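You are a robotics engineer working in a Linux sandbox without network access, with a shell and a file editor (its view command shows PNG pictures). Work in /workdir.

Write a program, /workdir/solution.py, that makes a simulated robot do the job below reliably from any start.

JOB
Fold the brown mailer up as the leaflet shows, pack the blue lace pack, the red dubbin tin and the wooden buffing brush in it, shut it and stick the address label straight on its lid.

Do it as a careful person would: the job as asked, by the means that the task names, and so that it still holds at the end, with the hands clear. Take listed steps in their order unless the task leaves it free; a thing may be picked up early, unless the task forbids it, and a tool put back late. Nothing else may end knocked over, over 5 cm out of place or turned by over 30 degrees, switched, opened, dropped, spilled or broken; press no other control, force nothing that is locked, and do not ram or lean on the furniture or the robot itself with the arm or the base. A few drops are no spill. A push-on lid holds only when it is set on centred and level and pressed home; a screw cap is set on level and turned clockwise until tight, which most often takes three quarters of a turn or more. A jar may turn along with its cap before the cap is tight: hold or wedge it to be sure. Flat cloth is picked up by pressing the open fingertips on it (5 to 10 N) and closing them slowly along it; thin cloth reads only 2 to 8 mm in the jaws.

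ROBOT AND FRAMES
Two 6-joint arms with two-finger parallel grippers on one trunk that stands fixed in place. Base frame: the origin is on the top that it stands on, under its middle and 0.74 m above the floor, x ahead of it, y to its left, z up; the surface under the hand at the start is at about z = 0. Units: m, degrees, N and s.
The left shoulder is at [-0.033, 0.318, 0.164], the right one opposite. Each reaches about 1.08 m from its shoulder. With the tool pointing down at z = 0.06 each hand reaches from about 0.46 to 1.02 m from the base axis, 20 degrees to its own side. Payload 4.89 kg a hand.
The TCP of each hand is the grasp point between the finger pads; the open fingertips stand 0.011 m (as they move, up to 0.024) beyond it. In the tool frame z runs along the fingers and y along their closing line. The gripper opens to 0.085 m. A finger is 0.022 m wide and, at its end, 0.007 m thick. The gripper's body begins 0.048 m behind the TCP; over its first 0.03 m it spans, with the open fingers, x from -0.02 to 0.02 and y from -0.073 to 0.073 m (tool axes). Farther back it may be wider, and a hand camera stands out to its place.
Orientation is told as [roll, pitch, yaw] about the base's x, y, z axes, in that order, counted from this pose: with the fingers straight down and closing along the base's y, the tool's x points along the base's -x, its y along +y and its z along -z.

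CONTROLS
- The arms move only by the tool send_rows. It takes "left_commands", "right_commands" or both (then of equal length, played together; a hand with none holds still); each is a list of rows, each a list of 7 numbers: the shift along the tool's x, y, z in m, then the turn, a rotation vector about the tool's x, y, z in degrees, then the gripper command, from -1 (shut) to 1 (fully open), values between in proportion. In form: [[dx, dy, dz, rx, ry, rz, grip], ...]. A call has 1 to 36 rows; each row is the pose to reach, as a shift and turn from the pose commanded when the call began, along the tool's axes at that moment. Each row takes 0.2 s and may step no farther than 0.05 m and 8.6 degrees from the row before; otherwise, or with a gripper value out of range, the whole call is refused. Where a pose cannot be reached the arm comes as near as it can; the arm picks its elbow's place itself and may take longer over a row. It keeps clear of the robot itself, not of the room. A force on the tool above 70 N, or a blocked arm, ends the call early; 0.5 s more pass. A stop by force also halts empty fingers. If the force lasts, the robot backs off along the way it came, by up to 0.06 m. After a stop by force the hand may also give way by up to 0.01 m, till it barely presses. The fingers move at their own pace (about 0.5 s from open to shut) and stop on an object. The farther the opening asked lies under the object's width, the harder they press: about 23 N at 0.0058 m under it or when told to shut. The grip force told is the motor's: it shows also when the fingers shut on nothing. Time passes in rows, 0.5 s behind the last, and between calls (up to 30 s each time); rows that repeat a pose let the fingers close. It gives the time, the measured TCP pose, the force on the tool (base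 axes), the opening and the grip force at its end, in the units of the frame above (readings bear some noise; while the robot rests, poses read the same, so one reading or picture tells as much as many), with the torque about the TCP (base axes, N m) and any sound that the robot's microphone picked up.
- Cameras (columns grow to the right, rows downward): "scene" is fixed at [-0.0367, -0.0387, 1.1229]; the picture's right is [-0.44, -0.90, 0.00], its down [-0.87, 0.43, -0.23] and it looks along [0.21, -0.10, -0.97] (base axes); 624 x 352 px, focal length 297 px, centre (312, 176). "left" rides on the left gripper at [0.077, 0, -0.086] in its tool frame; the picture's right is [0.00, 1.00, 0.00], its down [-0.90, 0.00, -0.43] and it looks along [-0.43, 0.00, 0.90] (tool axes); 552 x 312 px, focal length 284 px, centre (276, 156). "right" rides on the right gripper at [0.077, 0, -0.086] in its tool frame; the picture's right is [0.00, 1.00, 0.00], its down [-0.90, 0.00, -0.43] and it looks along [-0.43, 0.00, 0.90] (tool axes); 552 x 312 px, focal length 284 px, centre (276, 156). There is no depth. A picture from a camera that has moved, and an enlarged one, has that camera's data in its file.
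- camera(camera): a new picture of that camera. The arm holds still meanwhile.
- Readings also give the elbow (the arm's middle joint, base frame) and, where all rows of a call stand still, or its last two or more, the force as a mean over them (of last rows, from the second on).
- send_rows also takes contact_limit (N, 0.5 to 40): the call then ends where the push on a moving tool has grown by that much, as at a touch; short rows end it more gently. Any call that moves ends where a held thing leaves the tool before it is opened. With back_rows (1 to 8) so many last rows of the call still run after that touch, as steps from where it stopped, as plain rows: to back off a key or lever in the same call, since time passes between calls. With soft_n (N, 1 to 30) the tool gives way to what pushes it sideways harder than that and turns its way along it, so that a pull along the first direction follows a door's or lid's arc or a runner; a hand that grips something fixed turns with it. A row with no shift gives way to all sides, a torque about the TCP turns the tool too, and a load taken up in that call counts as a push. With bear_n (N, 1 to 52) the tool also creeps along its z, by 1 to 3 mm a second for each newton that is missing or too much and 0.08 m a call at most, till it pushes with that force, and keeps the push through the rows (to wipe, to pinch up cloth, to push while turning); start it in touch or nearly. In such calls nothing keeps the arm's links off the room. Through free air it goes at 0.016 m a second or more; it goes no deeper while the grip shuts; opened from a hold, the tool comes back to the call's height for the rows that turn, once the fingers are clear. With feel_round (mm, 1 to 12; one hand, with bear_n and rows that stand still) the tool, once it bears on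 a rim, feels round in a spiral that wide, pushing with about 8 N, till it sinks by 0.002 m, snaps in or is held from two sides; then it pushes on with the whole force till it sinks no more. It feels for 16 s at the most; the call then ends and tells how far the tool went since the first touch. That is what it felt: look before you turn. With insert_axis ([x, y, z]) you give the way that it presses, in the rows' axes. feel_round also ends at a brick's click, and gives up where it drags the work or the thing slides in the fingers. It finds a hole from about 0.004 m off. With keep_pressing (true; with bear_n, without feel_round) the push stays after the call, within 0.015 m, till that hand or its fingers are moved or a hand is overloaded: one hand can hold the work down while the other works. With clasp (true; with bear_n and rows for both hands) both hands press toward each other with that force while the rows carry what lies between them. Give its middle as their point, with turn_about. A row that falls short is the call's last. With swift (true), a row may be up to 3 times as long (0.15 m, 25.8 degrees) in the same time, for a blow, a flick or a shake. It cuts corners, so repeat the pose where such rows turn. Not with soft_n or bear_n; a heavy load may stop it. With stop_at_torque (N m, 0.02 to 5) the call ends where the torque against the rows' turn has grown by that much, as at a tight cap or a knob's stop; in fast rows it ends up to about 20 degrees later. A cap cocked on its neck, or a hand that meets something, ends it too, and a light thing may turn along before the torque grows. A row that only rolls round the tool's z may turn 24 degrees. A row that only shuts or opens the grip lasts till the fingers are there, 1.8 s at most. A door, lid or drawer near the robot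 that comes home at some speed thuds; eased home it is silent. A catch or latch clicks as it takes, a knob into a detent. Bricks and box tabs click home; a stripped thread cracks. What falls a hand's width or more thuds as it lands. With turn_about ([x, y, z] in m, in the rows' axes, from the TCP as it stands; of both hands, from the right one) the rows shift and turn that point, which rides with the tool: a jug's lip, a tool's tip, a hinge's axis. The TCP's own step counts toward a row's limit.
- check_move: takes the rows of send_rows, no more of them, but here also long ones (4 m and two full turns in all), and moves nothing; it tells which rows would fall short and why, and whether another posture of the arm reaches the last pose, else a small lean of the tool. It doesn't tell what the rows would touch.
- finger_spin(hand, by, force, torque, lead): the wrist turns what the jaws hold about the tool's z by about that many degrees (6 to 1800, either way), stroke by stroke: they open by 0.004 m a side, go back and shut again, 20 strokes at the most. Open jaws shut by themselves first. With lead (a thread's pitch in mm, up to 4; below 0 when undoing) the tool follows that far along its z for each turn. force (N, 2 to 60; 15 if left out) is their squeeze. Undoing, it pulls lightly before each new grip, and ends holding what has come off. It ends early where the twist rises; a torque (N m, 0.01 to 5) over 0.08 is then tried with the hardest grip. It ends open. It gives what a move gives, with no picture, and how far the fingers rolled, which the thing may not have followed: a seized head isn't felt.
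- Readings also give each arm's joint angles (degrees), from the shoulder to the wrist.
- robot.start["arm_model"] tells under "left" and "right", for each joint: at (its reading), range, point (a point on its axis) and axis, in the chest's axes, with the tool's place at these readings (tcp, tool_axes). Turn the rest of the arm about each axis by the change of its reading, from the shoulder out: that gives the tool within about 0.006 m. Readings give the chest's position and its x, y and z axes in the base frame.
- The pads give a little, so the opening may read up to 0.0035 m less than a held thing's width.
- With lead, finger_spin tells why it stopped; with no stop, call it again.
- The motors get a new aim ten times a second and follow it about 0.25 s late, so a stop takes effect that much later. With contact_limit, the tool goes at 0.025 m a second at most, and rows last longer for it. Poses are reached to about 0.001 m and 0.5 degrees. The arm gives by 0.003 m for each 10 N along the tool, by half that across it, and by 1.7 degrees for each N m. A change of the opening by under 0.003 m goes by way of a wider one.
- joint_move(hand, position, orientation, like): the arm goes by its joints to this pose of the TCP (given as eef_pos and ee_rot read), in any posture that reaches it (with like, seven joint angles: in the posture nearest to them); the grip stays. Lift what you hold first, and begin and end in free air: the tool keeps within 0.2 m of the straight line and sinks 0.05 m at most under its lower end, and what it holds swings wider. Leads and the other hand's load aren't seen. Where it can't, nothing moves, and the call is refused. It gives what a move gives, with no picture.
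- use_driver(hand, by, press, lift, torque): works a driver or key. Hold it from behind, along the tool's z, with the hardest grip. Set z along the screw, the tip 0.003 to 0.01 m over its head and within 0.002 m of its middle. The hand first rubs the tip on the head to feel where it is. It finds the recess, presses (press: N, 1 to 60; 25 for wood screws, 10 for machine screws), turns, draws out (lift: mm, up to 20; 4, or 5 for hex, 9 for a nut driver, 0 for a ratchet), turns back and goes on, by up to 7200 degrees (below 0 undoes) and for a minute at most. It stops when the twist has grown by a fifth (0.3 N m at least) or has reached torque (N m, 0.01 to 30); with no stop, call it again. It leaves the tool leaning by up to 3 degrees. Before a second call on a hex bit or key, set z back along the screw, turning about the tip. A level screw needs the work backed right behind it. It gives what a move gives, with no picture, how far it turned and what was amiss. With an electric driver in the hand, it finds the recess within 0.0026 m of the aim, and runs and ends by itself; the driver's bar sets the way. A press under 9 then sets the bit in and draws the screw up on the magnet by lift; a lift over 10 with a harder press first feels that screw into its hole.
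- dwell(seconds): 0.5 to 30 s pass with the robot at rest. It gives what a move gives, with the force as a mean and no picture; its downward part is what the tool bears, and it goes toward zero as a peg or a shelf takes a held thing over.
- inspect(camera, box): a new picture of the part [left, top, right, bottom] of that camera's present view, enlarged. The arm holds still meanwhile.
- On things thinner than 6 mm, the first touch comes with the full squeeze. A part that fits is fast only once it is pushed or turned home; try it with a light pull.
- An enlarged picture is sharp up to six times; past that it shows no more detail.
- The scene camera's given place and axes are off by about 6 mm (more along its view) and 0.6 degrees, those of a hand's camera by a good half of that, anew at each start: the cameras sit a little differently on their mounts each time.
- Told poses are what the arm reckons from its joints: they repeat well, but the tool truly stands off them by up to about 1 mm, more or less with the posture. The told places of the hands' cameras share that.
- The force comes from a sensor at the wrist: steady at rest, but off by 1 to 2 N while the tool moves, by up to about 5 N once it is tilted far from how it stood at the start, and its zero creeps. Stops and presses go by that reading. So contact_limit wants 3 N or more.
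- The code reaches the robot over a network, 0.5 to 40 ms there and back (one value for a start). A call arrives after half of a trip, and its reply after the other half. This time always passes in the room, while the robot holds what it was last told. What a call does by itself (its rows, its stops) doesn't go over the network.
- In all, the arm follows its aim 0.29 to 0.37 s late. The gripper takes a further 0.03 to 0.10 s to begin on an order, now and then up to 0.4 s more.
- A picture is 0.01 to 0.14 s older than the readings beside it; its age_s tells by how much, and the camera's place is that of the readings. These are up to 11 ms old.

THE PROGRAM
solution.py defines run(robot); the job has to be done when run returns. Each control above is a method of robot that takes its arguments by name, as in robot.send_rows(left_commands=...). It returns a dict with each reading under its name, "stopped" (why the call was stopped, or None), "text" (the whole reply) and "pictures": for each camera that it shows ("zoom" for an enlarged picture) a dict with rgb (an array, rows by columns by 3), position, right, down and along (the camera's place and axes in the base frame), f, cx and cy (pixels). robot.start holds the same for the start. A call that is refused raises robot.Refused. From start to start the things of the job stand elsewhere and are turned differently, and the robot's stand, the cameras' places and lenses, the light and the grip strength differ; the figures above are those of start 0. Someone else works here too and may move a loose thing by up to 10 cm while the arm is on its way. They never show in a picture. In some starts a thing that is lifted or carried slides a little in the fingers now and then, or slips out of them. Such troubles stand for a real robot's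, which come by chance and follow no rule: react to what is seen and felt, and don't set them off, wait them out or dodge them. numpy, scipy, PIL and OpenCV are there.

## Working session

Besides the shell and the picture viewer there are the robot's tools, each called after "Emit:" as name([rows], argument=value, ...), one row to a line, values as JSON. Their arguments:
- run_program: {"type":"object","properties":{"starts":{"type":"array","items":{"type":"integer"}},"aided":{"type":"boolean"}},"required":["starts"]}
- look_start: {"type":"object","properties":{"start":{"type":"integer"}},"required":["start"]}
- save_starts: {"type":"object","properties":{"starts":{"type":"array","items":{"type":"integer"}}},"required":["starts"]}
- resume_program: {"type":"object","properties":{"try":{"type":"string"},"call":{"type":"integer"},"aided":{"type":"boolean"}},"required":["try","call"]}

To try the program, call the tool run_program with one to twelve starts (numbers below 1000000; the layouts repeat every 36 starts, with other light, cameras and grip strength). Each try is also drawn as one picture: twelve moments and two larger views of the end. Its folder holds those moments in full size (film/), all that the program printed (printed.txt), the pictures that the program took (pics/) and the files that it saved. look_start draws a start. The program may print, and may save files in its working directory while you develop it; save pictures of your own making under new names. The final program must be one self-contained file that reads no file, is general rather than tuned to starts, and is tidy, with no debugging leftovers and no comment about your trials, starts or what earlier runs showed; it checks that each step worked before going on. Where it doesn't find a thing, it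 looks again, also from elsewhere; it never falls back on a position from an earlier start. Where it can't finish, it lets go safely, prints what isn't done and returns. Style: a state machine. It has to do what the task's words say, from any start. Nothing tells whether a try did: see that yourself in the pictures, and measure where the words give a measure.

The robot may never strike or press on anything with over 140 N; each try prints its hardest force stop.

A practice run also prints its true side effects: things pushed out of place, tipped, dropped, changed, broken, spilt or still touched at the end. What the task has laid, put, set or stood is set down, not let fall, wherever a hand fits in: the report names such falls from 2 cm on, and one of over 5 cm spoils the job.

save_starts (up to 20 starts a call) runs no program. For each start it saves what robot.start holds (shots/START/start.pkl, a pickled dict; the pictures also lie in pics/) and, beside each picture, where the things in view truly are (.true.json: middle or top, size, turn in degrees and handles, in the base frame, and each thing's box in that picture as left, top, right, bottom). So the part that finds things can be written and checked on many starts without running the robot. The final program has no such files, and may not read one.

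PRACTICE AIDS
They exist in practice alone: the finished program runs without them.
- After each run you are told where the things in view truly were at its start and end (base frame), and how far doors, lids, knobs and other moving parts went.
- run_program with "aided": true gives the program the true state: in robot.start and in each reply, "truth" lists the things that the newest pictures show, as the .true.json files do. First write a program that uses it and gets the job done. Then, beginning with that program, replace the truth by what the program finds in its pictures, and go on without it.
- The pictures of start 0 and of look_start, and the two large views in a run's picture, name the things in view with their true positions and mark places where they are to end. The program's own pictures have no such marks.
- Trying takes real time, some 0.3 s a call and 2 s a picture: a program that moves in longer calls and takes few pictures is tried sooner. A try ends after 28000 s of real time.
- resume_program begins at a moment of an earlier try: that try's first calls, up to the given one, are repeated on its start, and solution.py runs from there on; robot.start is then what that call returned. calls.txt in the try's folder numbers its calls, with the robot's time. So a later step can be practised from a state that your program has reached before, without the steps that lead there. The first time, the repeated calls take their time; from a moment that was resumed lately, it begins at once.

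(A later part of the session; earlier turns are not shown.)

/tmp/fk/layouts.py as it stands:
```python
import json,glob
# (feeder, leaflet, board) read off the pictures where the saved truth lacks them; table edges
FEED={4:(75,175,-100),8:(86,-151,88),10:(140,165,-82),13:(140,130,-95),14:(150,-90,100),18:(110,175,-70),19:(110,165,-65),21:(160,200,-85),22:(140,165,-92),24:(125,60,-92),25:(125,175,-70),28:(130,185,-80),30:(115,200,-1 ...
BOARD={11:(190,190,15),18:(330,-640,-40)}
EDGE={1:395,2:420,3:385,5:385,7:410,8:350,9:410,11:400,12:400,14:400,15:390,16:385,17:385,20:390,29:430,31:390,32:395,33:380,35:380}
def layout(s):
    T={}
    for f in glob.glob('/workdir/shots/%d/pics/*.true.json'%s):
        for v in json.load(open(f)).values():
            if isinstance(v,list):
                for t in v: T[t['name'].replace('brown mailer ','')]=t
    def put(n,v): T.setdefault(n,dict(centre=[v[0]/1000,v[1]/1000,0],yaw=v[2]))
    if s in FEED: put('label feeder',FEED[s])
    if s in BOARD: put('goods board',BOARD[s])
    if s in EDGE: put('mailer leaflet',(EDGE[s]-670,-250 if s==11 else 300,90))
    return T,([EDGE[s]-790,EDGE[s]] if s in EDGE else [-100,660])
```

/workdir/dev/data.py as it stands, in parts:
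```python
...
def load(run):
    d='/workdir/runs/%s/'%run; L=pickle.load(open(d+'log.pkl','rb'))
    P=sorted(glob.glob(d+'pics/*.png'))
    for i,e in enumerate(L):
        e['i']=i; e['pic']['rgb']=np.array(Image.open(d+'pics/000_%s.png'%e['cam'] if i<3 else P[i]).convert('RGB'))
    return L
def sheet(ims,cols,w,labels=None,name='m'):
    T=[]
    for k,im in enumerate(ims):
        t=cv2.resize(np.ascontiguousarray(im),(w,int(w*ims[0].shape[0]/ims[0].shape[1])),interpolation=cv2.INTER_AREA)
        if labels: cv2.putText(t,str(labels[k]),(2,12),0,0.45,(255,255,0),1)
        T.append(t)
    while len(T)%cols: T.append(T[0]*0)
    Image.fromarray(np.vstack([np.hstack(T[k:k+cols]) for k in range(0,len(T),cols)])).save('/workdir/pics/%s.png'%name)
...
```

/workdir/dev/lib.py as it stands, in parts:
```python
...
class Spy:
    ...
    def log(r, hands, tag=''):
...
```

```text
truly, parts that move: brown mailer right inner wall turns from 90 (shut) to 0 (open) degrees: 0 at the start, 0 to 109.5 on the way, 92.8 at the end; brown mailer left inner wall turns from 90 (shut) to 0 (open) degrees: 0 at the start, 0 to 109.6 on the way, 92.8 at the end; brown mailer right wall top turns from 90 (shut) to 0 (open) degrees: 0 at the start, 0 to 94.6 on the way, 86.7 at the end; brown mailer left wall top turns from 90 (shut) to 0 (open) degrees: 0 at the start, -0.2 to 96.5 on the way, 86.7 at the end; brown mailer right front ear turns from 90 (shut) to 0 (open) degrees: -0 at the start, -27.9 to 90 on the way, 89.5 at the end; brown mailer left front ear turns from 90 (shut) to 0 (open) degrees: -0 at the start, -27.9 to 89.6 on the way, 89.5 at the end; brown mailer right outer wall turns from 90 (shut) to 0 (open) degrees: -0 at the start, -0.1 to 90.3 on the way, 89.7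 at the end; brown mailer left outer wall turns from 90 (shut) to 0 (open) degrees: -0 at the start, -0 to 90.3 on the way, 89.7 at the end
pick: the buffing brush is not between the fingers
verify: the step 'pack' did not work
stow: what the hand held has slipped out
verify: the step 'pack' did not work
The parcel is packed, shut and labelled.

start 273: the program ran to its end; ended at 1050 s after 564 calls; force stops 0; side effects: none; picture: runs/101_start273/film.png
truly, at the start (base frame, m): brown mailer middle [0.076, -0.171, 0.002], turned -90.0 degrees; blue lace pack middle [0.335, -0.612, 0.018], turned 10.0 degrees; brown mailer inside top [0.08, -0.171, 0.003], turned -90.0 degrees; red dubbin tin middle [0.318, -0.524, 0.018], turned 6.0 degrees; wooden buffing brush middle [0.29, -0.438, 0.019], turned 17.0 degrees; address label middle [0.102, 0.181, 0.075], turned -90.0 degrees; mailer leaflet middle [0.585, -0.158, 0.133], turned -93.0 degrees; brown mailer tuck flap middle [0.362, -0.17, 0.002], turned to -0.0 degrees (shut 90.0, open 0.0); brown mailer left lid wing middle [0.269, -0.05, 0.002], turned to 0.0 degrees (shut 90.0, open 0.0); brown mailer lid middle [0.269, -0.17, 0.002], turned to -0.0 degrees (shut 90.0, open 0.0); goods board middle [0.313, -0.525, 0.005], turned 14.0 degrees; brown mailer right lid wing middle [0.269, -0.291, 0.002], turned to 0.0 degrees (shut 90.0, open 0.0); brown mailer left back ear middle [0.172, -0.044, 0.002], turned to 0.0 degrees (shut 90.0, open 0.0); brown mailer back wall middle [0.174, -0.171, 0.002], turned to -0.0 degrees (shut 90.0, open 0.0)
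truly, at the end (base frame, m): address label middle [0.374, 0.219, 0.078], turned 36.0 degrees; brown mailer lid middle [0.364, 0.207, 0.076], turned to 91.3 degrees (shut 90.0, open 0.0); brown mailer right wall top middle [0.444, 0.268, 0.079], turned to 87.9 degrees (shut 90.0, open 0.0); brown mailer left wall top middle [0.285, 0.146, 0.079], turned to 88.0 degrees (shut 90.0, open 0.0); brown mailer back wall middle [0.329, 0.253, 0.04], turned to 91.0 degrees (shut 90.0, open 0.0); brown mailer right lid wing middle [0.436, 0.265, 0.047], turned to 89.9 degrees (shut 90.0, open 0.0); brown mailer tuck flap middle [0.398, 0.162, 0.039], turned to 88.4 degrees (shut 90.0, open 0.0); brown mailer front wall middle [0.4, 0.16, 0.04], turned to 89.3 degrees (shut 90.0, open 0.0); brown mailer right inner wall middle [0.441, 0.266, 0.041], turned to 91.5 degrees (shut 90.0, open 0.0); brown mailer right outer wall middle [0.446, 0.27, 0.04], turned to 89.7 degrees (shut 90.0, open 0.0); brown mailer left lid wing middle [0.29, 0.153, 0.047], turned to 89.5 degrees (shut 90.0, open 0.0); brown mailer left inner wall middle [0.288, 0.149, 0.041], turned to 91.5 degrees (shut 90.0, open 0.0); brown mailer left outer wall middle [0.282, 0.144, 0.04], turned to 89.7 degrees (shut 90.0, open 0.0); label feeder middle [0.141, 0.241, 0.038], turned -57.0 degrees; mailer leaflet middle [0.585, -0.158, 0.133], turned -93.0 degrees
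truly, parts that move: brown mailer tuck flap turns from 90 (shut) to 0 (open) degrees: -0 at the start, -0.1 to 116.5 on the way, 88.4 at the end; brown mailer left lid wing turns from 90 (shut) to 0 (open) degrees: 0 at the start, 0 to 155.4 on the way, 89.5 at the end; brown mailer lid turns from 90 (shut) to 0 (open) degrees: -0 at the start, -2 to 91.3 on the way, 91.3 at the end; brown mailer right lid wing turns from 90 (shut) to 0 (open) degrees: 0 at the start, -0.9 to 156.1 on the way, 89.9 at the end; brown mailer left back ear turns from 90 (shut) to 0 (open) degrees: 0 at the start, -32.2 to 90 on the way, 89.5 at the end; brown mailer back wall turns from 90 (shut) to 0 (open) degrees: -0 at the start, -0.8 to 149.2 on the way, 91 at the end; brown mailer left outer wall turns from 90 (shut) to 0 (open) degrees: -0 at the start, -25.2 to 90.3 on the way, 89.7 at the end; brown mailer left wall top turns from 90 (shut) to 0 (open) degrees: 0 at the start, -2.5 to 97.9 on the way, 88 at the end
peel: the feeder has moved
The parcel is packed, shut and labelled.

start 274: the program ran to its end; ended at 1091 s after 575 calls; force stops 0; side effects: none; picture: runs/101_start274/film.png
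truly, at the start (base frame, m): brown mailer middle [0.102, -0.204, 0.002], turned -113.0 degrees; blue lace pack middle [0.255, -0.612, 0.018], turned 91.0 degrees; brown mailer inside top [0.106, -0.205, 0.003], turned -113.0 degrees; red dubbin tin middle [0.165, -0.615, 0.018], turned 87.0 degrees; wooden buffing brush middle [0.076, -0.627, 0.019], turned 98.0 degrees; address label middle [0.066, 0.147, 0.075], turned -89.0 degrees; mailer leaflet middle [0.545, -0.202, 0.133], turned -92.0 degrees; goods board middle [0.165, -0.619, 0.005], turned 95.0 degrees; brown mailer left lid wing middle [0.327, -0.168, 0.002], turned to 0.0 degrees (shut 90.0, open 0.0)
truly, at the end (base frame, m): address label middle [0.389, 0.272, 0.078], turned 47.0 degrees; brown mailer lid middle [0.379, 0.258, 0.076], turned to 91.3 degrees (shut 90.0, open 0.0); brown mailer right wall top middle [0.447, 0.332, 0.079], turned to 87.4 degrees (shut 90.0, open 0.0); brown mailer left wall top middle [0.312, 0.184, 0.079], turned to 88.2 degrees (shut 90.0, open 0.0); brown mailer right lid wing middle [0.44, 0.328, 0.047], turned to 89.3 degrees (shut 90.0, open 0.0); brown mailer back wall middle [0.336, 0.298, 0.04], turned to 91.0 degrees (shut 90.0, open 0.0); brown mailer tuck flap middle [0.421, 0.22, 0.039], turned to 88.4 degrees (shut 90.0, open 0.0); brown mailer front wall middle [0.423, 0.218, 0.04], turned to 89.3 degrees (shut 90.0, open 0.0); brown mailer right inner wall middle [0.444, 0.329, 0.041], turned to 92.1 degrees (shut 90.0, open 0.0); brown mailer right outer wall middle [0.449, 0.335, 0.04], turned to 89.7 degrees (shut 90.0, open 0.0); brown mailer left lid wing middle [0.316, 0.191, 0.047], turned to 89.4 degrees (shut 90.0, open 0.0); brown mailer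 left inner wall middle [0.315, 0.187, 0.041], turned to 91.3 degrees (shut 90.0, open 0.0); brown mailer left outer wall middle [0.31, 0.182, 0.04], turned to 89.7 degrees (shut 90.0, open 0.0); label feeder middle [0.103, 0.148, 0.038], turned -90.0 degrees; mailer leaflet middle [0.545, -0.202, 0.133], turned -92.0 degrees
truly, parts that move: brown mailer left lid wing turns from 90 (shut) to 0 (open) degrees: 0 at the start, 0 to 155.2 on the way, 89.4 at the end; brown mailer right lid wing turns from 90 (shut) to 0 (open) degrees: 0 at the start, 0 to 155.3 on the way, 89.3 at the end; brown mailer left inner wall turns from 90 (shut) to 0 (open) degrees: 0 at the start, 0 to 109.6 on the way, 91.3 at the end; brown mailer left wall top turns from 90 (shut) to 0 (open) degrees: 0 at the start, 0 to 96.6 on the way, 88.2 at the end; brown mailer left outer wall turns from 90 (shut) to 0 (open) degrees: -0 at the start, -0 to 90.3 on the way, 89.7 at the end; brown mailer left front ear turns from 90 (shut) to 0 (open) degrees: -0 at the start, -30.3 to 90 on the way, 89.5 at the end; brown mailer left back ear turns from 90 (shut) to 0 (open) degrees: 0 at the start, -38.8 to 90 on the way, 89.5 at the end; brown mailer tuck flap turns from 90 (shut) to 0 (open) degrees: -0 at the start, -0 to 114.4 on the way, 88.4 at the end
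pick: the dubbin tin is not between the fingers
verify: the step 'pack' did not work
stow: what the hand held has slipped out
verify: the step 'pack' did not work
The parcel is packed, shut and labelled.

start 275: the program ran to its end; ended at 1015 s after 524 calls; force stops 0; side effects: none; picture: runs/101_start275/film.png
truly, at the start (base frame, m): brown mailer middle [0.07, -0.22, 0.002], turned -87.0 degrees; blue lace pack middle [0.324, -0.642, 0.018], turned -27.0 degrees; brown mailer inside top [0.074, -0.22, 0.003], turned -87.0 degrees; red dubbin tin middle [0.364, -0.561, 0.018], turned -31.0 degrees; wooden buffing brush middle [0.395, -0.476, 0.019], turned -20.0 degrees; address label middle [0.133, 0.189, 0.075], turned -122.0 degrees; mailer leaflet middle [0.549, -0.17, 0.133], turned -83.0 degrees; brown mailer tuck flap middle [0.356, -0.205, 0.002], turned to -0.0 degrees (shut 90.0, open 0.0); brown mailer left lid wing middle [0.257, -0.089, 0.002], turned to 0.0 degrees (shut 90.0, open 0.0); goods board middle [0.359, -0.559, 0.005], turned -23.0 degrees; brown mailer lid middle [0.263, -0.21, 0.002], turned to -0.0 degrees (shut 90.0, open 0.0); brown mailer left back ear middle [0.16, -0.089, 0.002], turned to 0.0 degrees (shut 90.0, open 0.0)
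truly, at the end (base frame, m): address label middle [0.278, 0.048, 0.078], turned 47.0 degrees; brown mailer lid middle [0.269, 0.035, 0.076], turned to 91.3 degrees (shut 90.0, open 0.0); brown mailer right wall top middle [0.338, 0.108, 0.079], turned to 85.2 degrees (shut 90.0, open 0.0); brown mailer left wall top middle [0.201, -0.038, 0.079], turned to 86.3 degrees (shut 90.0, open 0.0); brown mailer back wall middle [0.227, 0.075, 0.04], turned to 91.0 degrees (shut 90.0, open 0.0); brown mailer right lid wing middle [0.33, 0.103, 0.047], turned to 91.0 degrees (shut 90.0, open 0.0); brown mailer tuck flap middle [0.311, -0.004, 0.039], turned to 88.4 degrees (shut 90.0, open 0.0); brown mailer front wall middle [0.313, -0.006, 0.04], turned to 89.3 degrees (shut 90.0, open 0.0); brown mailer right inner wall middle [0.335, 0.105, 0.041], turned to 94.2 degrees (shut 90.0, open 0.0); brown mailer right outer wall middle [0.34, 0.11, 0.04], turned to 89.7 degrees (shut 90.0, open 0.0); brown mailer left lid wing middle [0.205, -0.031, 0.047], turned to 89.6 degrees (shut 90.0, open 0.0); brown mailer left inner wall middle [0.203, -0.036, 0.041], turned to 93.1 degrees (shut 90.0, open 0.0); brown mailer left outer wall middle [0.199, -0.041, 0.04], turned to 89.7 degrees (shut 90.0, open 0.0); label feeder middle [0.165, 0.169, 0.038], turned -121.0 degrees; mailer leaflet middle [0.549, -0.17, 0.133], turned -83.0 degrees; goods board middle [0.359, -0.559, 0.005], turned -23.0 degrees
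truly, parts that move: brown mailer tuck flap turns from 90 (shut) to 0 (open) degrees: -0 at the start, -0.1 to 118.6 on the way, 88.4 at the end; brown mailer left lid wing turns from 90 (shut) to 0 (open) degrees: 0 at the start, 0 to 155.4 on the way, 89.6 at the end; brown mailer lid turns from 90 (shut) to 0 (open) degrees: -0 at the start, -2.7 to 91.3 on the way, 91.3 at the end; brown mailer left back ear turns from 90 (shut) to 0 (open) degrees: 0 at the start, -32.4 to 90 on the way, 89.5 at the end; brown mailer left inner wall turns from 90 (shut) to 0 (open) degrees: 0 at the start, 0 to 110.3 on the way, 93.1 at the end; brown mailer left wall top turns from 90 (shut) to 0 (open) degrees: 0 at the start, 0 to 93.7 on the way, 86.3 at the end; brown mailer left outer wall turns from 90 (shut) to 0 (open) degrees: -0 at the start, -0 to 90.3 on the way, 89.7 at the end; brown mailer left front ear turns from 90 (shut) to 0 (open) degrees: -0 at the start, -29.5 to 90 on the way, 89.5 at the end
The parcel is packed, shut and labelled.
```

```bash
cd /workdir; ls runs/101_start272 runs/101_start272/film; python - <<'E'
from PIL import Image
import glob
for p in sorted(glob.glob('/workdir/runs/101_start272/film/*'))[-3:]: print(p,Image.open(p).size)
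print(Image.open('/workdir/runs/101_start272/film.png').size)
E
```

```text
runs/101_start272:
calls.txt
film
film.png
pics
printed.txt
solution.py

runs/101_start272/film:
00_0s.png
01_89s.png
02_228s.png
03_340s.png
04_512s.png
05_627s.png
06_696s.png
07_739s.png
08_835s.png
09_892s.png
10_923s.png
11_985s.png
/workdir/runs/101_start272/film/09_892s.png (640, 400)
/workdir/runs/101_start272/film/10_923s.png (640, 400)
/workdir/runs/101_start272/film/11_985s.png (640, 400)
(1280, 1000)
```

View /workdir/runs/101_start272/film.png

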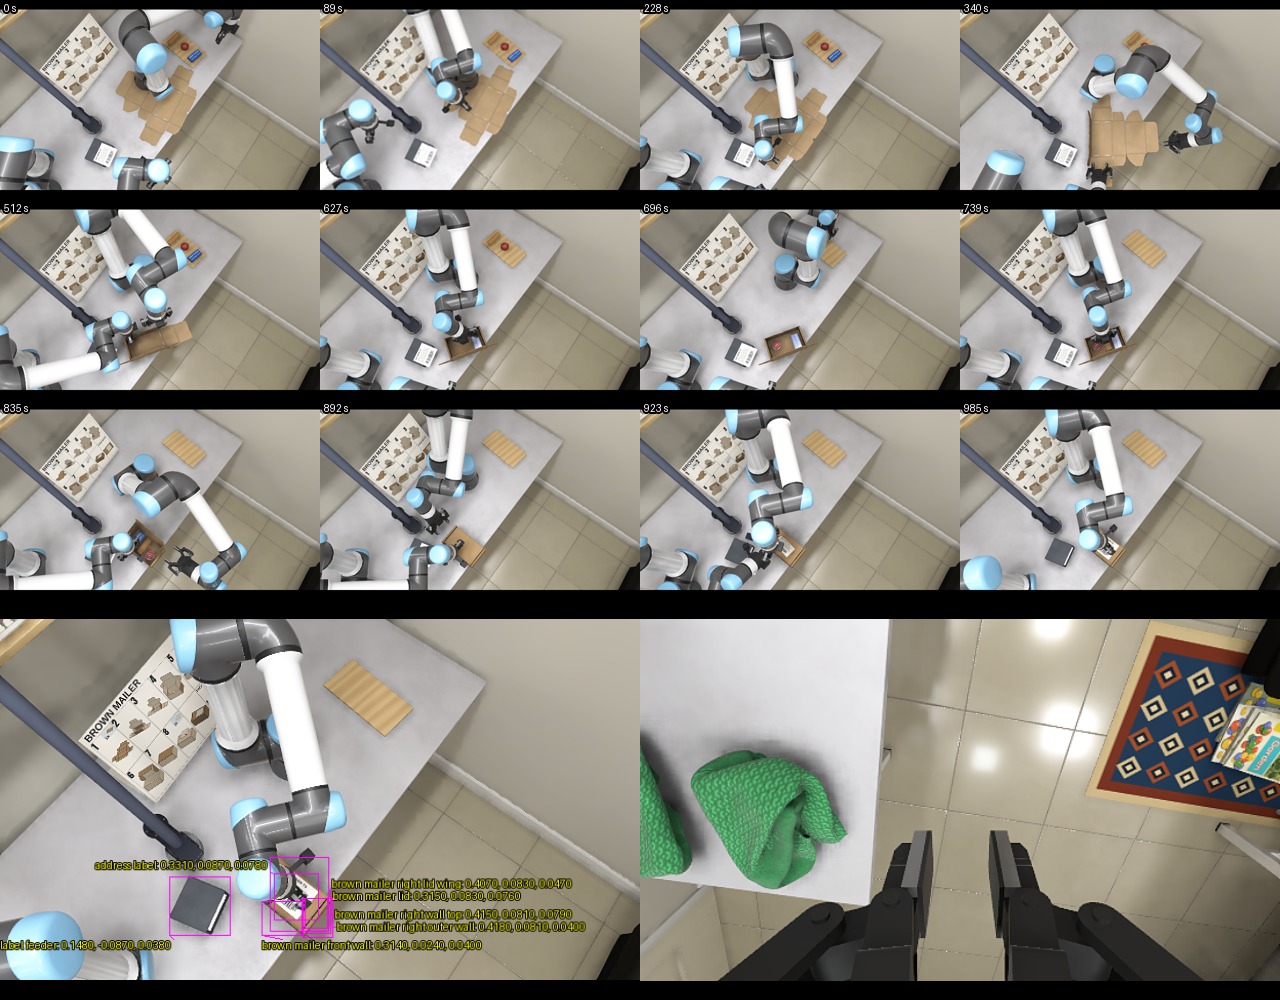

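```bash
cd /workdir/dev; cat > proof.py <<'E'
import sys,glob,os,numpy as np,cv2
from PIL import Image
from data import sheet
A,B,LA,LB=[],[],[],[]
for run in sorted(glob.glob('/workdir/runs/%s_*'%sys.argv[1])):
    P=[p for p in sorted(glob.glob(run+'/pics/*.png'),key=lambda p:int(os.path.basename(p).split('_')[0])) if 'scene' not in p]
    best=None
    for p in P[-60:]:
        im=np.array(Image.open(p).convert('RGB')); f=np.log(im+8.0)
        red=((f[...,0]-f[...,1]>0.75)&(f[...,1]-f[...,2]<0.35)).sum(); blue=((f[...,2]-f[...,0]>0.55)&(im[...,1]<110)).sum()
        if red>250 and blue>250: best=im,p
    A.append(best[0]); LA.append(run[-3:]+' '+os.path.basename(best[1])[:-4]+'/'+os.path.basename(P[-1])[:3])
    def white(p):
        import json; j=json.load(open(p[:-4]+'.json')); im=np.array(Image.open(p).convert('RGB'))[60:250,150:400].astype(float)
        return (j['position'][2]>0.22)*min(((im[...,0]-im[...,2])>35).mean(),(abs(im[...,0]-im[...,2])<25).mean())
    p=max(P[-3:],key=white); B.append(np.array(Image.open(p).convert('RGB'))); LB.append(run[-3:]+' '+os.path.basename(p)[:-4])
sheet(A,3,460,LA,'m'); sheet(B,3,460,LB,'n')
E
python proof.py 101
```

```text
(no output)
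```

View /workdir/pics/m.png

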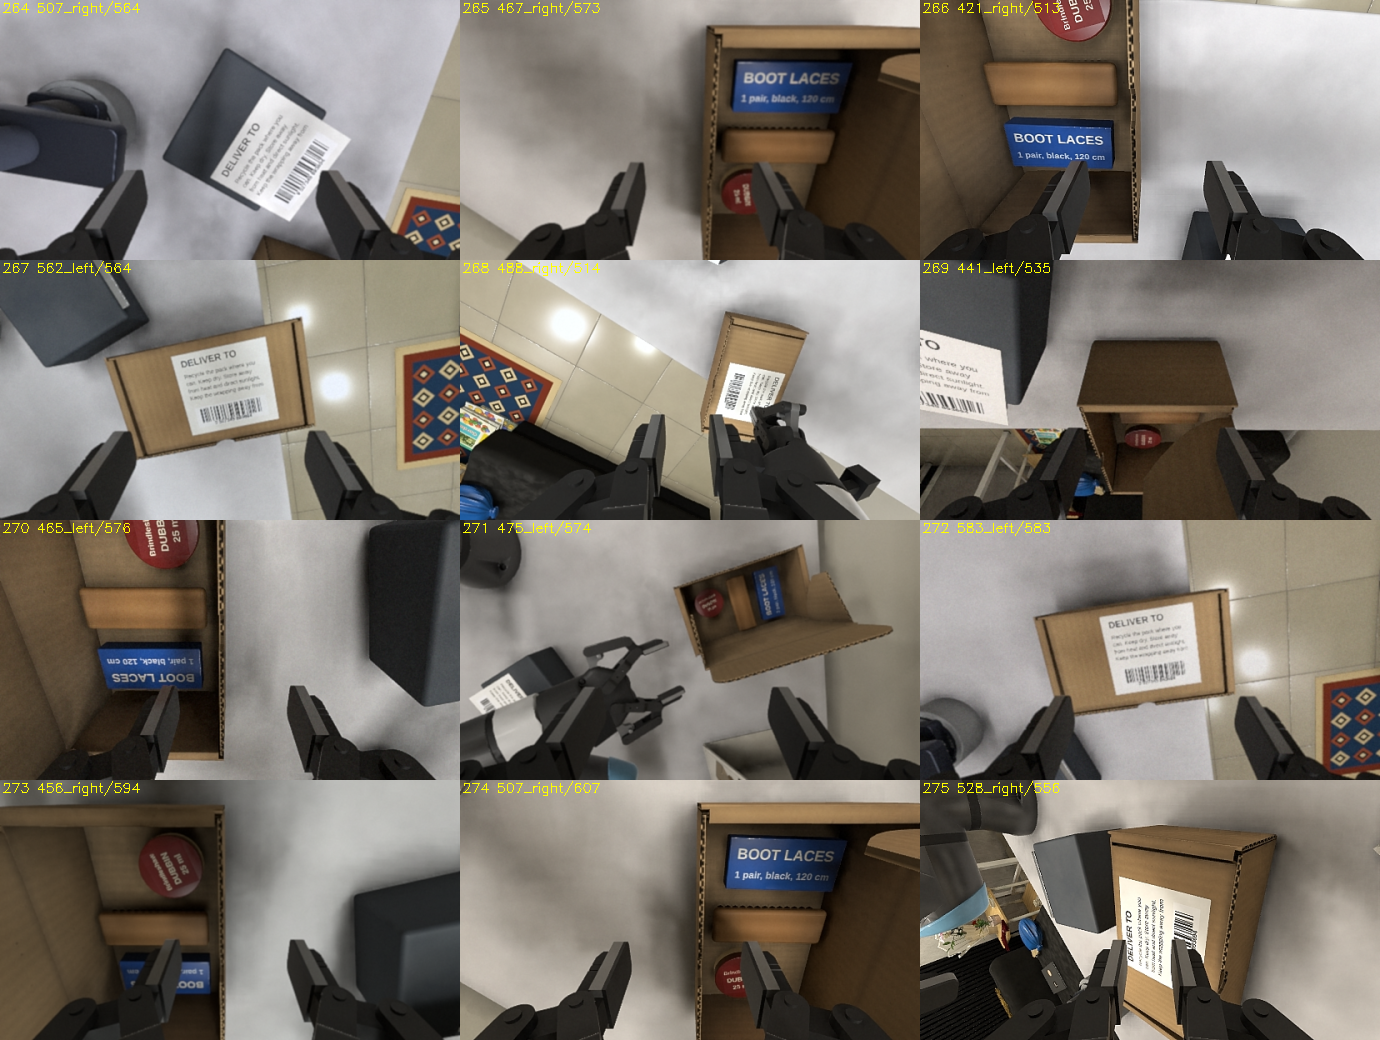

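View /workdir/pics/n.png

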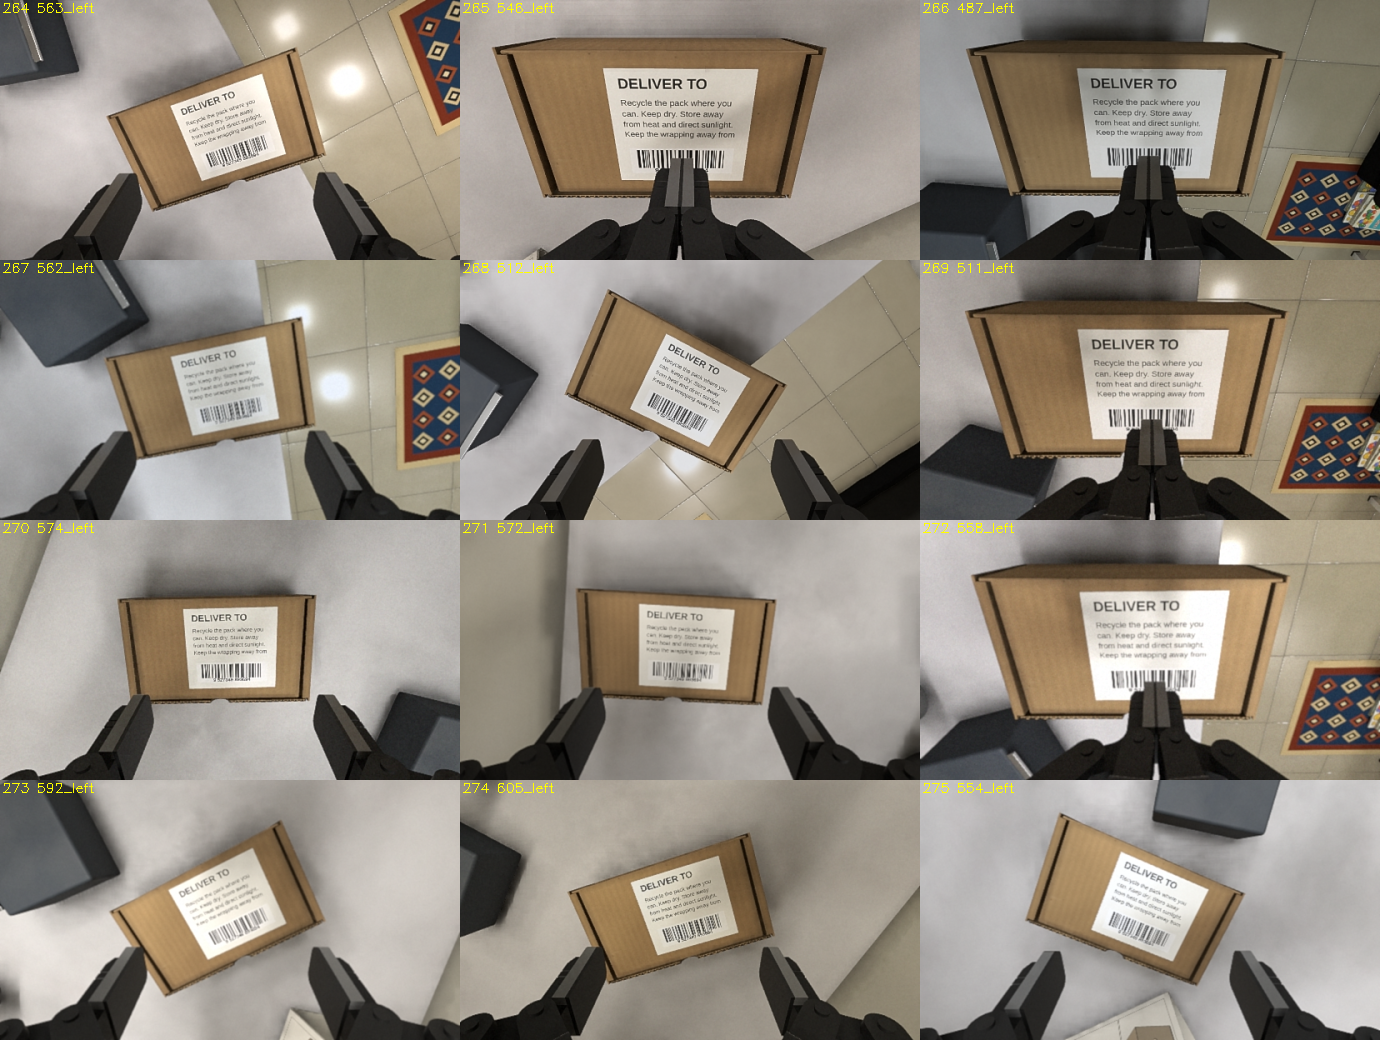

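```bash
cd /workdir/dev; cat > proof2.py <<'E'
import sys,glob,os,numpy as np,cv2
from PIL import Image
from data import sheet
A,LA=[],[]
for run in sys.argv[1:]:
    run='/workdir/runs/'+run
    P=[p for p in sorted(glob.glob(run+'/pics/*.png'),key=lambda p:int(os.path.basename(p).split('_')[0])) if 'scene' not in p]
    def score(p):
        im=np.array(Image.open(p).convert('RGB')); f=np.log(im+8.0)
        big=lambda m:cv2.morphologyEx(np.uint8(m),cv2.MORPH_OPEN,np.ones((5,5))).sum()
        return min(big((f[...,0]-f[...,1]>0.7)&(f[...,1]-f[...,2]<0.2)),big((f[...,2]-f[...,0]>0.9)&(f[...,2]-f[...,1]>0.4)))*(((f[...,0]-f[...,2])>0.5).mean()>0.2)
    p=max(P[-40:-12],key=score); A.append(np.array(Image.open(p).convert('RGB'))); LA.append(run[-3:]+' '+os.path.basename(p)[:-4])
sheet(A,3,420,LA,'m')
E
python proof2.py 101_start{264,267,268,269,272,275}
```

```text
(no output)
```

View /workdir/pics/m.png

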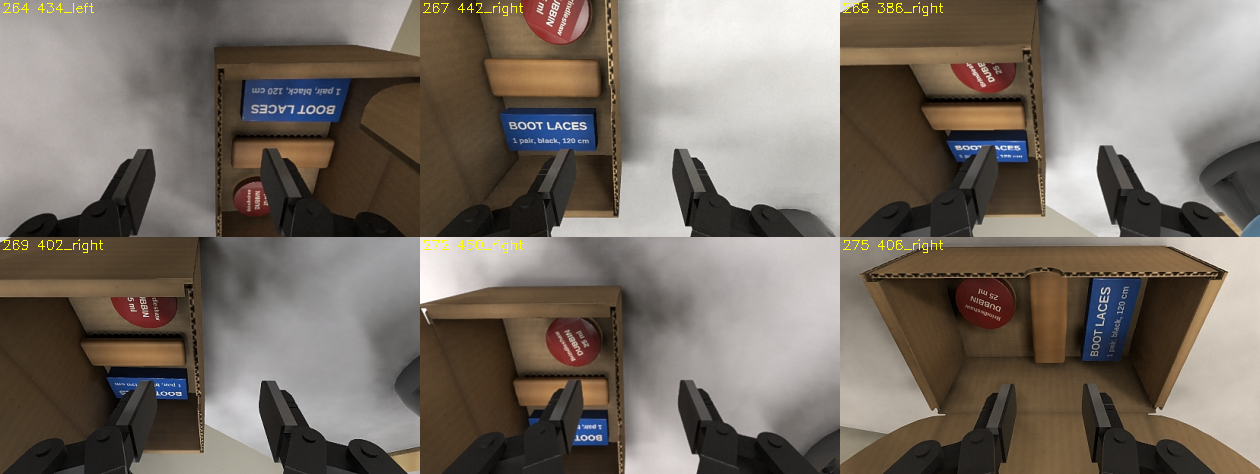

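```bash
cd /workdir/dev; cp -r ../src /tmp/src_v2; cp /tmp/sol_v2.py /workdir/dev/sol_v2.py; cat layouts.py | cut -c1-300 | head -30; cat fake.py | cut -c1-260; cat ../runs/091_start26/trace.txt | cut -c1-300 | head; cat top.py | cut -c1-200
```

```text
import json,glob,numpy as np
# (feeder, leaflet, board) read off the pictures where the saved truth lacks them; table edges
FEED={4:(88,142,-108),8:(86,-151,88),10:(140,165,-82),13:(140,130,-95),14:(150,-90,100),18:(110,175,-70),19:(110,165,-65),21:(160,200,-85),22:(140,165,-92),24:(125,60,-92),25:(125,175,-70),28:(130,185,-80),30:(115,200,-118),32:(85,-150,92),34:(130,215,-65),35:(110,-150,85)}
BOARD={0:(150,-680,90),24:(130,-740,60),11:(190,190,15),18:(330,-640,-40)}
EDGE={1:395,2:420,3:385,5:385,7:410,8:350,9:410,11:400,12:400,14:400,15:390,16:385,17:385,20:390,29:430,31:390,32:395,33:380,35:380}
def layout(s):
    T={}
    for f in sum((glob.glob('/workdir/shots/%d/pics/*.true.json'%k) for k in range(s,200,36)),[]):
        for v in json.load(open(f)).values():
            if isinstance(v,list):
                for t in v: T[t['name'].replace('brown mailer ','')]=t
    def put(n,v): T.setdefault(n,dict(guess=1,centre=[v[0]/1000,v[1]/1000,0],yaw=v[2]))
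    if 'address label' in T and 'label feeder' not in T:
        t=T['address label']; a=np.radians(t['yaw']); T['label feeder']=dict(centre=[t['centre'][0]-.0363*np.sin(a),t['centre'][1]+.0363*np.cos(a),0],yaw=t['yaw'])
    if s in FEED: put('label feeder',FEED[s])
    if s in BOARD: put('goods board',BOARD[s])
    if s in LEAF: x,y,a=LEAF[s]; put('mailer leaflet',(x-96*np.sin(np.radians(a)),y+96*np.cos(np.radians(a)),a))
    x0=(-470 if s in(8,32,35) else -420) if s in EDGE else (-140 if s in (4,18,19,22,25,30) else -90)
    y0=END[s]-2000*(s in EDGE)
    table=np.array([[x0,y0],[x0+810,y0+2000]],float)
    walls=table+[[-25,-25],[25,25]]; walls[int(s in EDGE),0]=1000 if s in EDGE else -1000
    return T,(table,walls)
LEAF={1:(-191,271,91),2:(-164,235,80),3:(-171,350,80),5:(-157,394,84),7:(-155,279,95),8:(-196,220,78),9:(-167,344,90),11:(-177,-213,92),12:(-162,366,86),14:(-198,295,93),15:(-178,360,103),16:(-161,248,84),17:(-158,323,96),20:(-193,264,96),29:(-185,365,94),31:(-160,290,83),32:(-222,210,87),33:(-203,2
END=dict(enumerate([-925,1020,1020,1120,-975,1120,-1025,1020,970,1070,-925,520,1120,-1025,1020,1120,1020,1070,-975,-975,1020,-925,-975,-925,-1025,-975,-1275,-1025,-925,1120,-875,1070,970,1020,-925,970]))
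"""Kinematic stand-in.  fake.py [-v] layouts : -v renders pictures and uses the real Eyes."""
import sys,pickle,time,traceback
import lib
from lib import *
from layouts import layout
def world_of(n):
    T,(table,walls)=layout(n); TRUE.clear(); TRUE.update(T); w=Room(); w.table,w.walls=table,walls; fill_room(w); return w
class Fake:
    Refused=ValueError
    def __init__(s,n): s.start=pickle.load(open('/workdir/shots/%d/start.pkl'%n,'rb')); s.t=0; s.w=world_of(n); s.pics=0; s.mount=None
    def check_move(s,**k): return {}
    def draw(s,p,T):
        s.pics+=1; w=s.w; im=np.zeros(p['rgb'].shape,np.uint8); im[:]=(150,145,125); I=inv(T)
        def poly(P,c):
            L=apply(I,along_outline(np.array(P,float),8)); L=L[L[:,2]>12]
            if len(L)>2: cv2.fillPoly(im,[np.int32(16*(p['f']*L[:,:2]/L[:,2:]+(p['cx']-.5,p['cy']-.5)))],c,shift=4)
        (x0,y0),(x1,y1)=w.table; poly([(x0,y0,0),(x1,y0,0),(x1,y1,0),(x0,y1,0)],(190,190,190))
        S=lambda n:spot_of(w.frames[n]); A=[]
        for f in FIGURES['board'].faces(S('board')): poly(f,(180,155,112))
        lf=w.frames['leaflet']@LEAFLET_FACE
        A.append([(FIGURES['leaflet'].faces(S('leaflet'))[0],(215,213,202))]+[(apply(lf@pose((x,y,0)),slab(oblong(55,50),0,0)[0]),(170,140,105)) for x in range(-162,163,81) for y in (65,195)])
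        A.append([(f,(80,83,88)) for f in FEEDER_BODY.faces(S('feeder'))]+[(FIGURES['feeder'].faces(S('feeder'))[0],(235,236,238))]*('label' not in w.folds))
        M=[(f,(182,157,120)) for f in (lambda g:g.faces([*spot_of(w.mailer),*[w.folds.get(k,0) for k in g.loose]]))(MailerFigure(w.folds,w.folds))]
        for n,c in zip(GOODS,((40,70,140),(140,50,48),(180,135,88))):
            F=[(f,c) for f in goods_figure(n,w.frames[n][2,3]).faces(S(n))]
            if n not in w.folds: A.append(F)
            elif 'lid' not in w.folds: M+=F
        if 'label' in w.folds: M.append((STUCK_LABEL.faces(spot_of(w.mailer@pose(LABEL_AT)))[0],(235,236,238)))
        for k,G in sorted(enumerate([M]+A),key=lambda a:-1e9 if a[0]==0 and not w.folds else -norm(a[1][0][0].mean(0)-T[:3,3])):
            for f,c in G: poly(f,c)
        return dict(p,rgb=im,position=T[:3,3]/1000,right=T[:3,0],down=T[:3,1],along=T[:3,2])
    def camera(s,camera): return dict(pictures={camera:s.draw(s.start['pictures'][camera],s.eyes.carrier(camera)@s.eyes.mounts[camera])})
class FRig(Rig):
    def at(s,h): return s.aim[h] if hasattr(s,'aim') else Rig.at(s,h)
    def send(s,rows,**o):
        s.robot.t+=0.5+0.2*max(map(len,rows.values())); s.reading=dict(s.reading)
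        for h,k in rows.items():
            if k: s.aim[h],s.gap[h]=k[-1]
    def opening(s,h): return max(s.gap[h],34) if hasattr(s,'gap') else 85
    def travel(s,*a,**k): s.last=a; Rig.travel(s,*a,**k)
    def dwell(s,t): s.robot.t+=t
    heard=property(lambda s:'click',lambda s,v:0)
    def squeeze(s,h): return 20
    def force(s,h): return np.zeros(3)
    def press(s,h,on,f): s.move({h:[on]})
class FEyes:
    def __init__(s,rig,room): s.room,s.w=room,rig.robot.w
    def survey(s): s.room.table,s.room.walls=s.w.table,s.w.walls; fill_room(s.room)
    find_mailer=check_mailer=find_thing=look_at=check_feeder=lambda *a,**k:0
    sees_in_place=sees_ears_in=sees_packed=lambda *a:True
    find_stuck_label=lambda s:(0,0,0)
    def sees_folded(s,r): s.room.angles.update(r); return True
VISION='-v' in sys.argv
lib.Rig=FRig
if not VISION: lib.Eyes=FEyes
def one(n):
    R=Fake(n); w=R.w
    if VISION: R.start['pictures']={c:R.draw(p,camera_pose(p)) for c,p in R.start['pictures'].items()}
    j=Job(R); R.eyes=j.eyes; out='%d:'%n; t0=time.process_time(); state=j.survey
    while state and state!=j.finish:
        name=state.__name__; haul=j.haul
        if name=='drag': out+=' %s%s%s'%(j.haul[0][0],'@' if 'push' in j.haul[1].legs else '_' if 'on' in j.haul[1].legs else '>',str(spot_of(j.haul[2][-1]).round().astype(int).tolist()).replace(' ','')[1:-1])
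        if state in j.steps.values(): out+=' %s%s%.0f'%(name[:2].upper(),j.way.hand[0],rate_step(j.room,[j.way.step],j.room.mailer[None],0)[0][0])
        if name=='verify':
            w.folds.update(j.way.step.result)
            for g in set(GOODS)&set(j.way.step.result): w.frames[g]=w.mailer@pose((*PACKED_AT[g],CARD))
        if name not in ('plan','verify'): out+='?'*bool(j.itinerary and j.itinerary[0][0] is None)+'*'*int((6-j.room.tight)/4)
        try: state=state()
        except Exception as e:
            out+=' FAIL %s %s'%(e,'/'.join('%s'%f.name for f in traceback.extract_tb(e.__traceback__)[1:6]))
            if not isinstance(e,Trouble): out+=traceback.format_exc()[-600:]
            pickle.dump((j.room,j.rig.aim,j.rig.gap,getattr(j.rig,'last',None),j.rig.loads),open('/tmp/fail%d.pkl'%n,'wb')); break
        if name=='plan' and '-i' in sys.argv and j.itinerary is not getattr(j,'it',None) and len(j.itinerary)>len(getattr(j,'it',[])): out+=str([None if a is None else a.round().astype(int).tolist() for _,a in j.itinerary]).replace(' ','')
        j.it=j.itinerary
        if name=='drag': w.mailer=haul[2][-1]
        if name=='survey' and VISION: out+=' survey t%.0f p%d c%.0f %s %s'%(R.t,R.pics,time.process_time()-t0,(j.room.table-w.table).ravel(),[k for k in j.room.blocks if 'clut' in k])
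    return out+' sim %.0f cpu %.0f'%(R.t,time.process_time()-t0)+(' pics %d'%R.pics)*VISION
if __name__=='__main__':
    from multiprocessing import Pool
    for o in Pool(2).imap(one,[int(a) for a in sys.argv[1:] if a[0]!='-'] or range(36)): print(o,flush=True)
"""top(room, [(spot, folds)], arms) -> image"""
from lib import *
def top(room,items=(),arms=(),title='',k=0.36,dots=()):
    im=np.full((int(1200*k),int(1700*k),3),255,np.uint8); px=lambda P:np.int32(np.stack([850-np.asarray(P)[...,1],760-np.asarray(P)[...,0]],-1)*k)
    cv2.rectangle(im,*map(tuple,px(room.table).tolist()),(225,225,225),-1)
    for s in (1,-1): cv2.circle(im,px((60,420*s)).tolist(),int(75*k),(120,120,120),-1); cv2.circle(im,px((60,420*s)).tolist(),int(225*k),(180,180,180))
    for b in MAST[:2]+list(room.blocks.values()): cv2.polylines(im,[cv2.convexHull(px(b.corners()))],True,(0,0,0))
    for spot,folds,c in items:
        for n,T in panel_poses(folds).items(): cv2.polylines(im,[px(apply(lying(*spot)@T,PANELS[n][2]))],True,c)
    for b,c in arms:
        for p,r in zip(b,ARM_RADII): cv2.circle(im,px(p).tolist(),int(r*k),c)
    for p in dots: cv2.circle(im,px(p).tolist(),1,(255,0,0))
    cv2.putText(im,title,(4,16),0,.55,(0,0,0)); return im
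def save(ims,cols):
    from data import sheet; sheet(ims,cols,ims[0].shape[1])cat: ../runs/091_start26/trace.txt: No such file or directory
```

View /workdir/runs/091_start26/film/00_0s.png

```text
The path /workdir/runs/091_start26/film/00_0s.png does not exist. Please provide a valid path.
```

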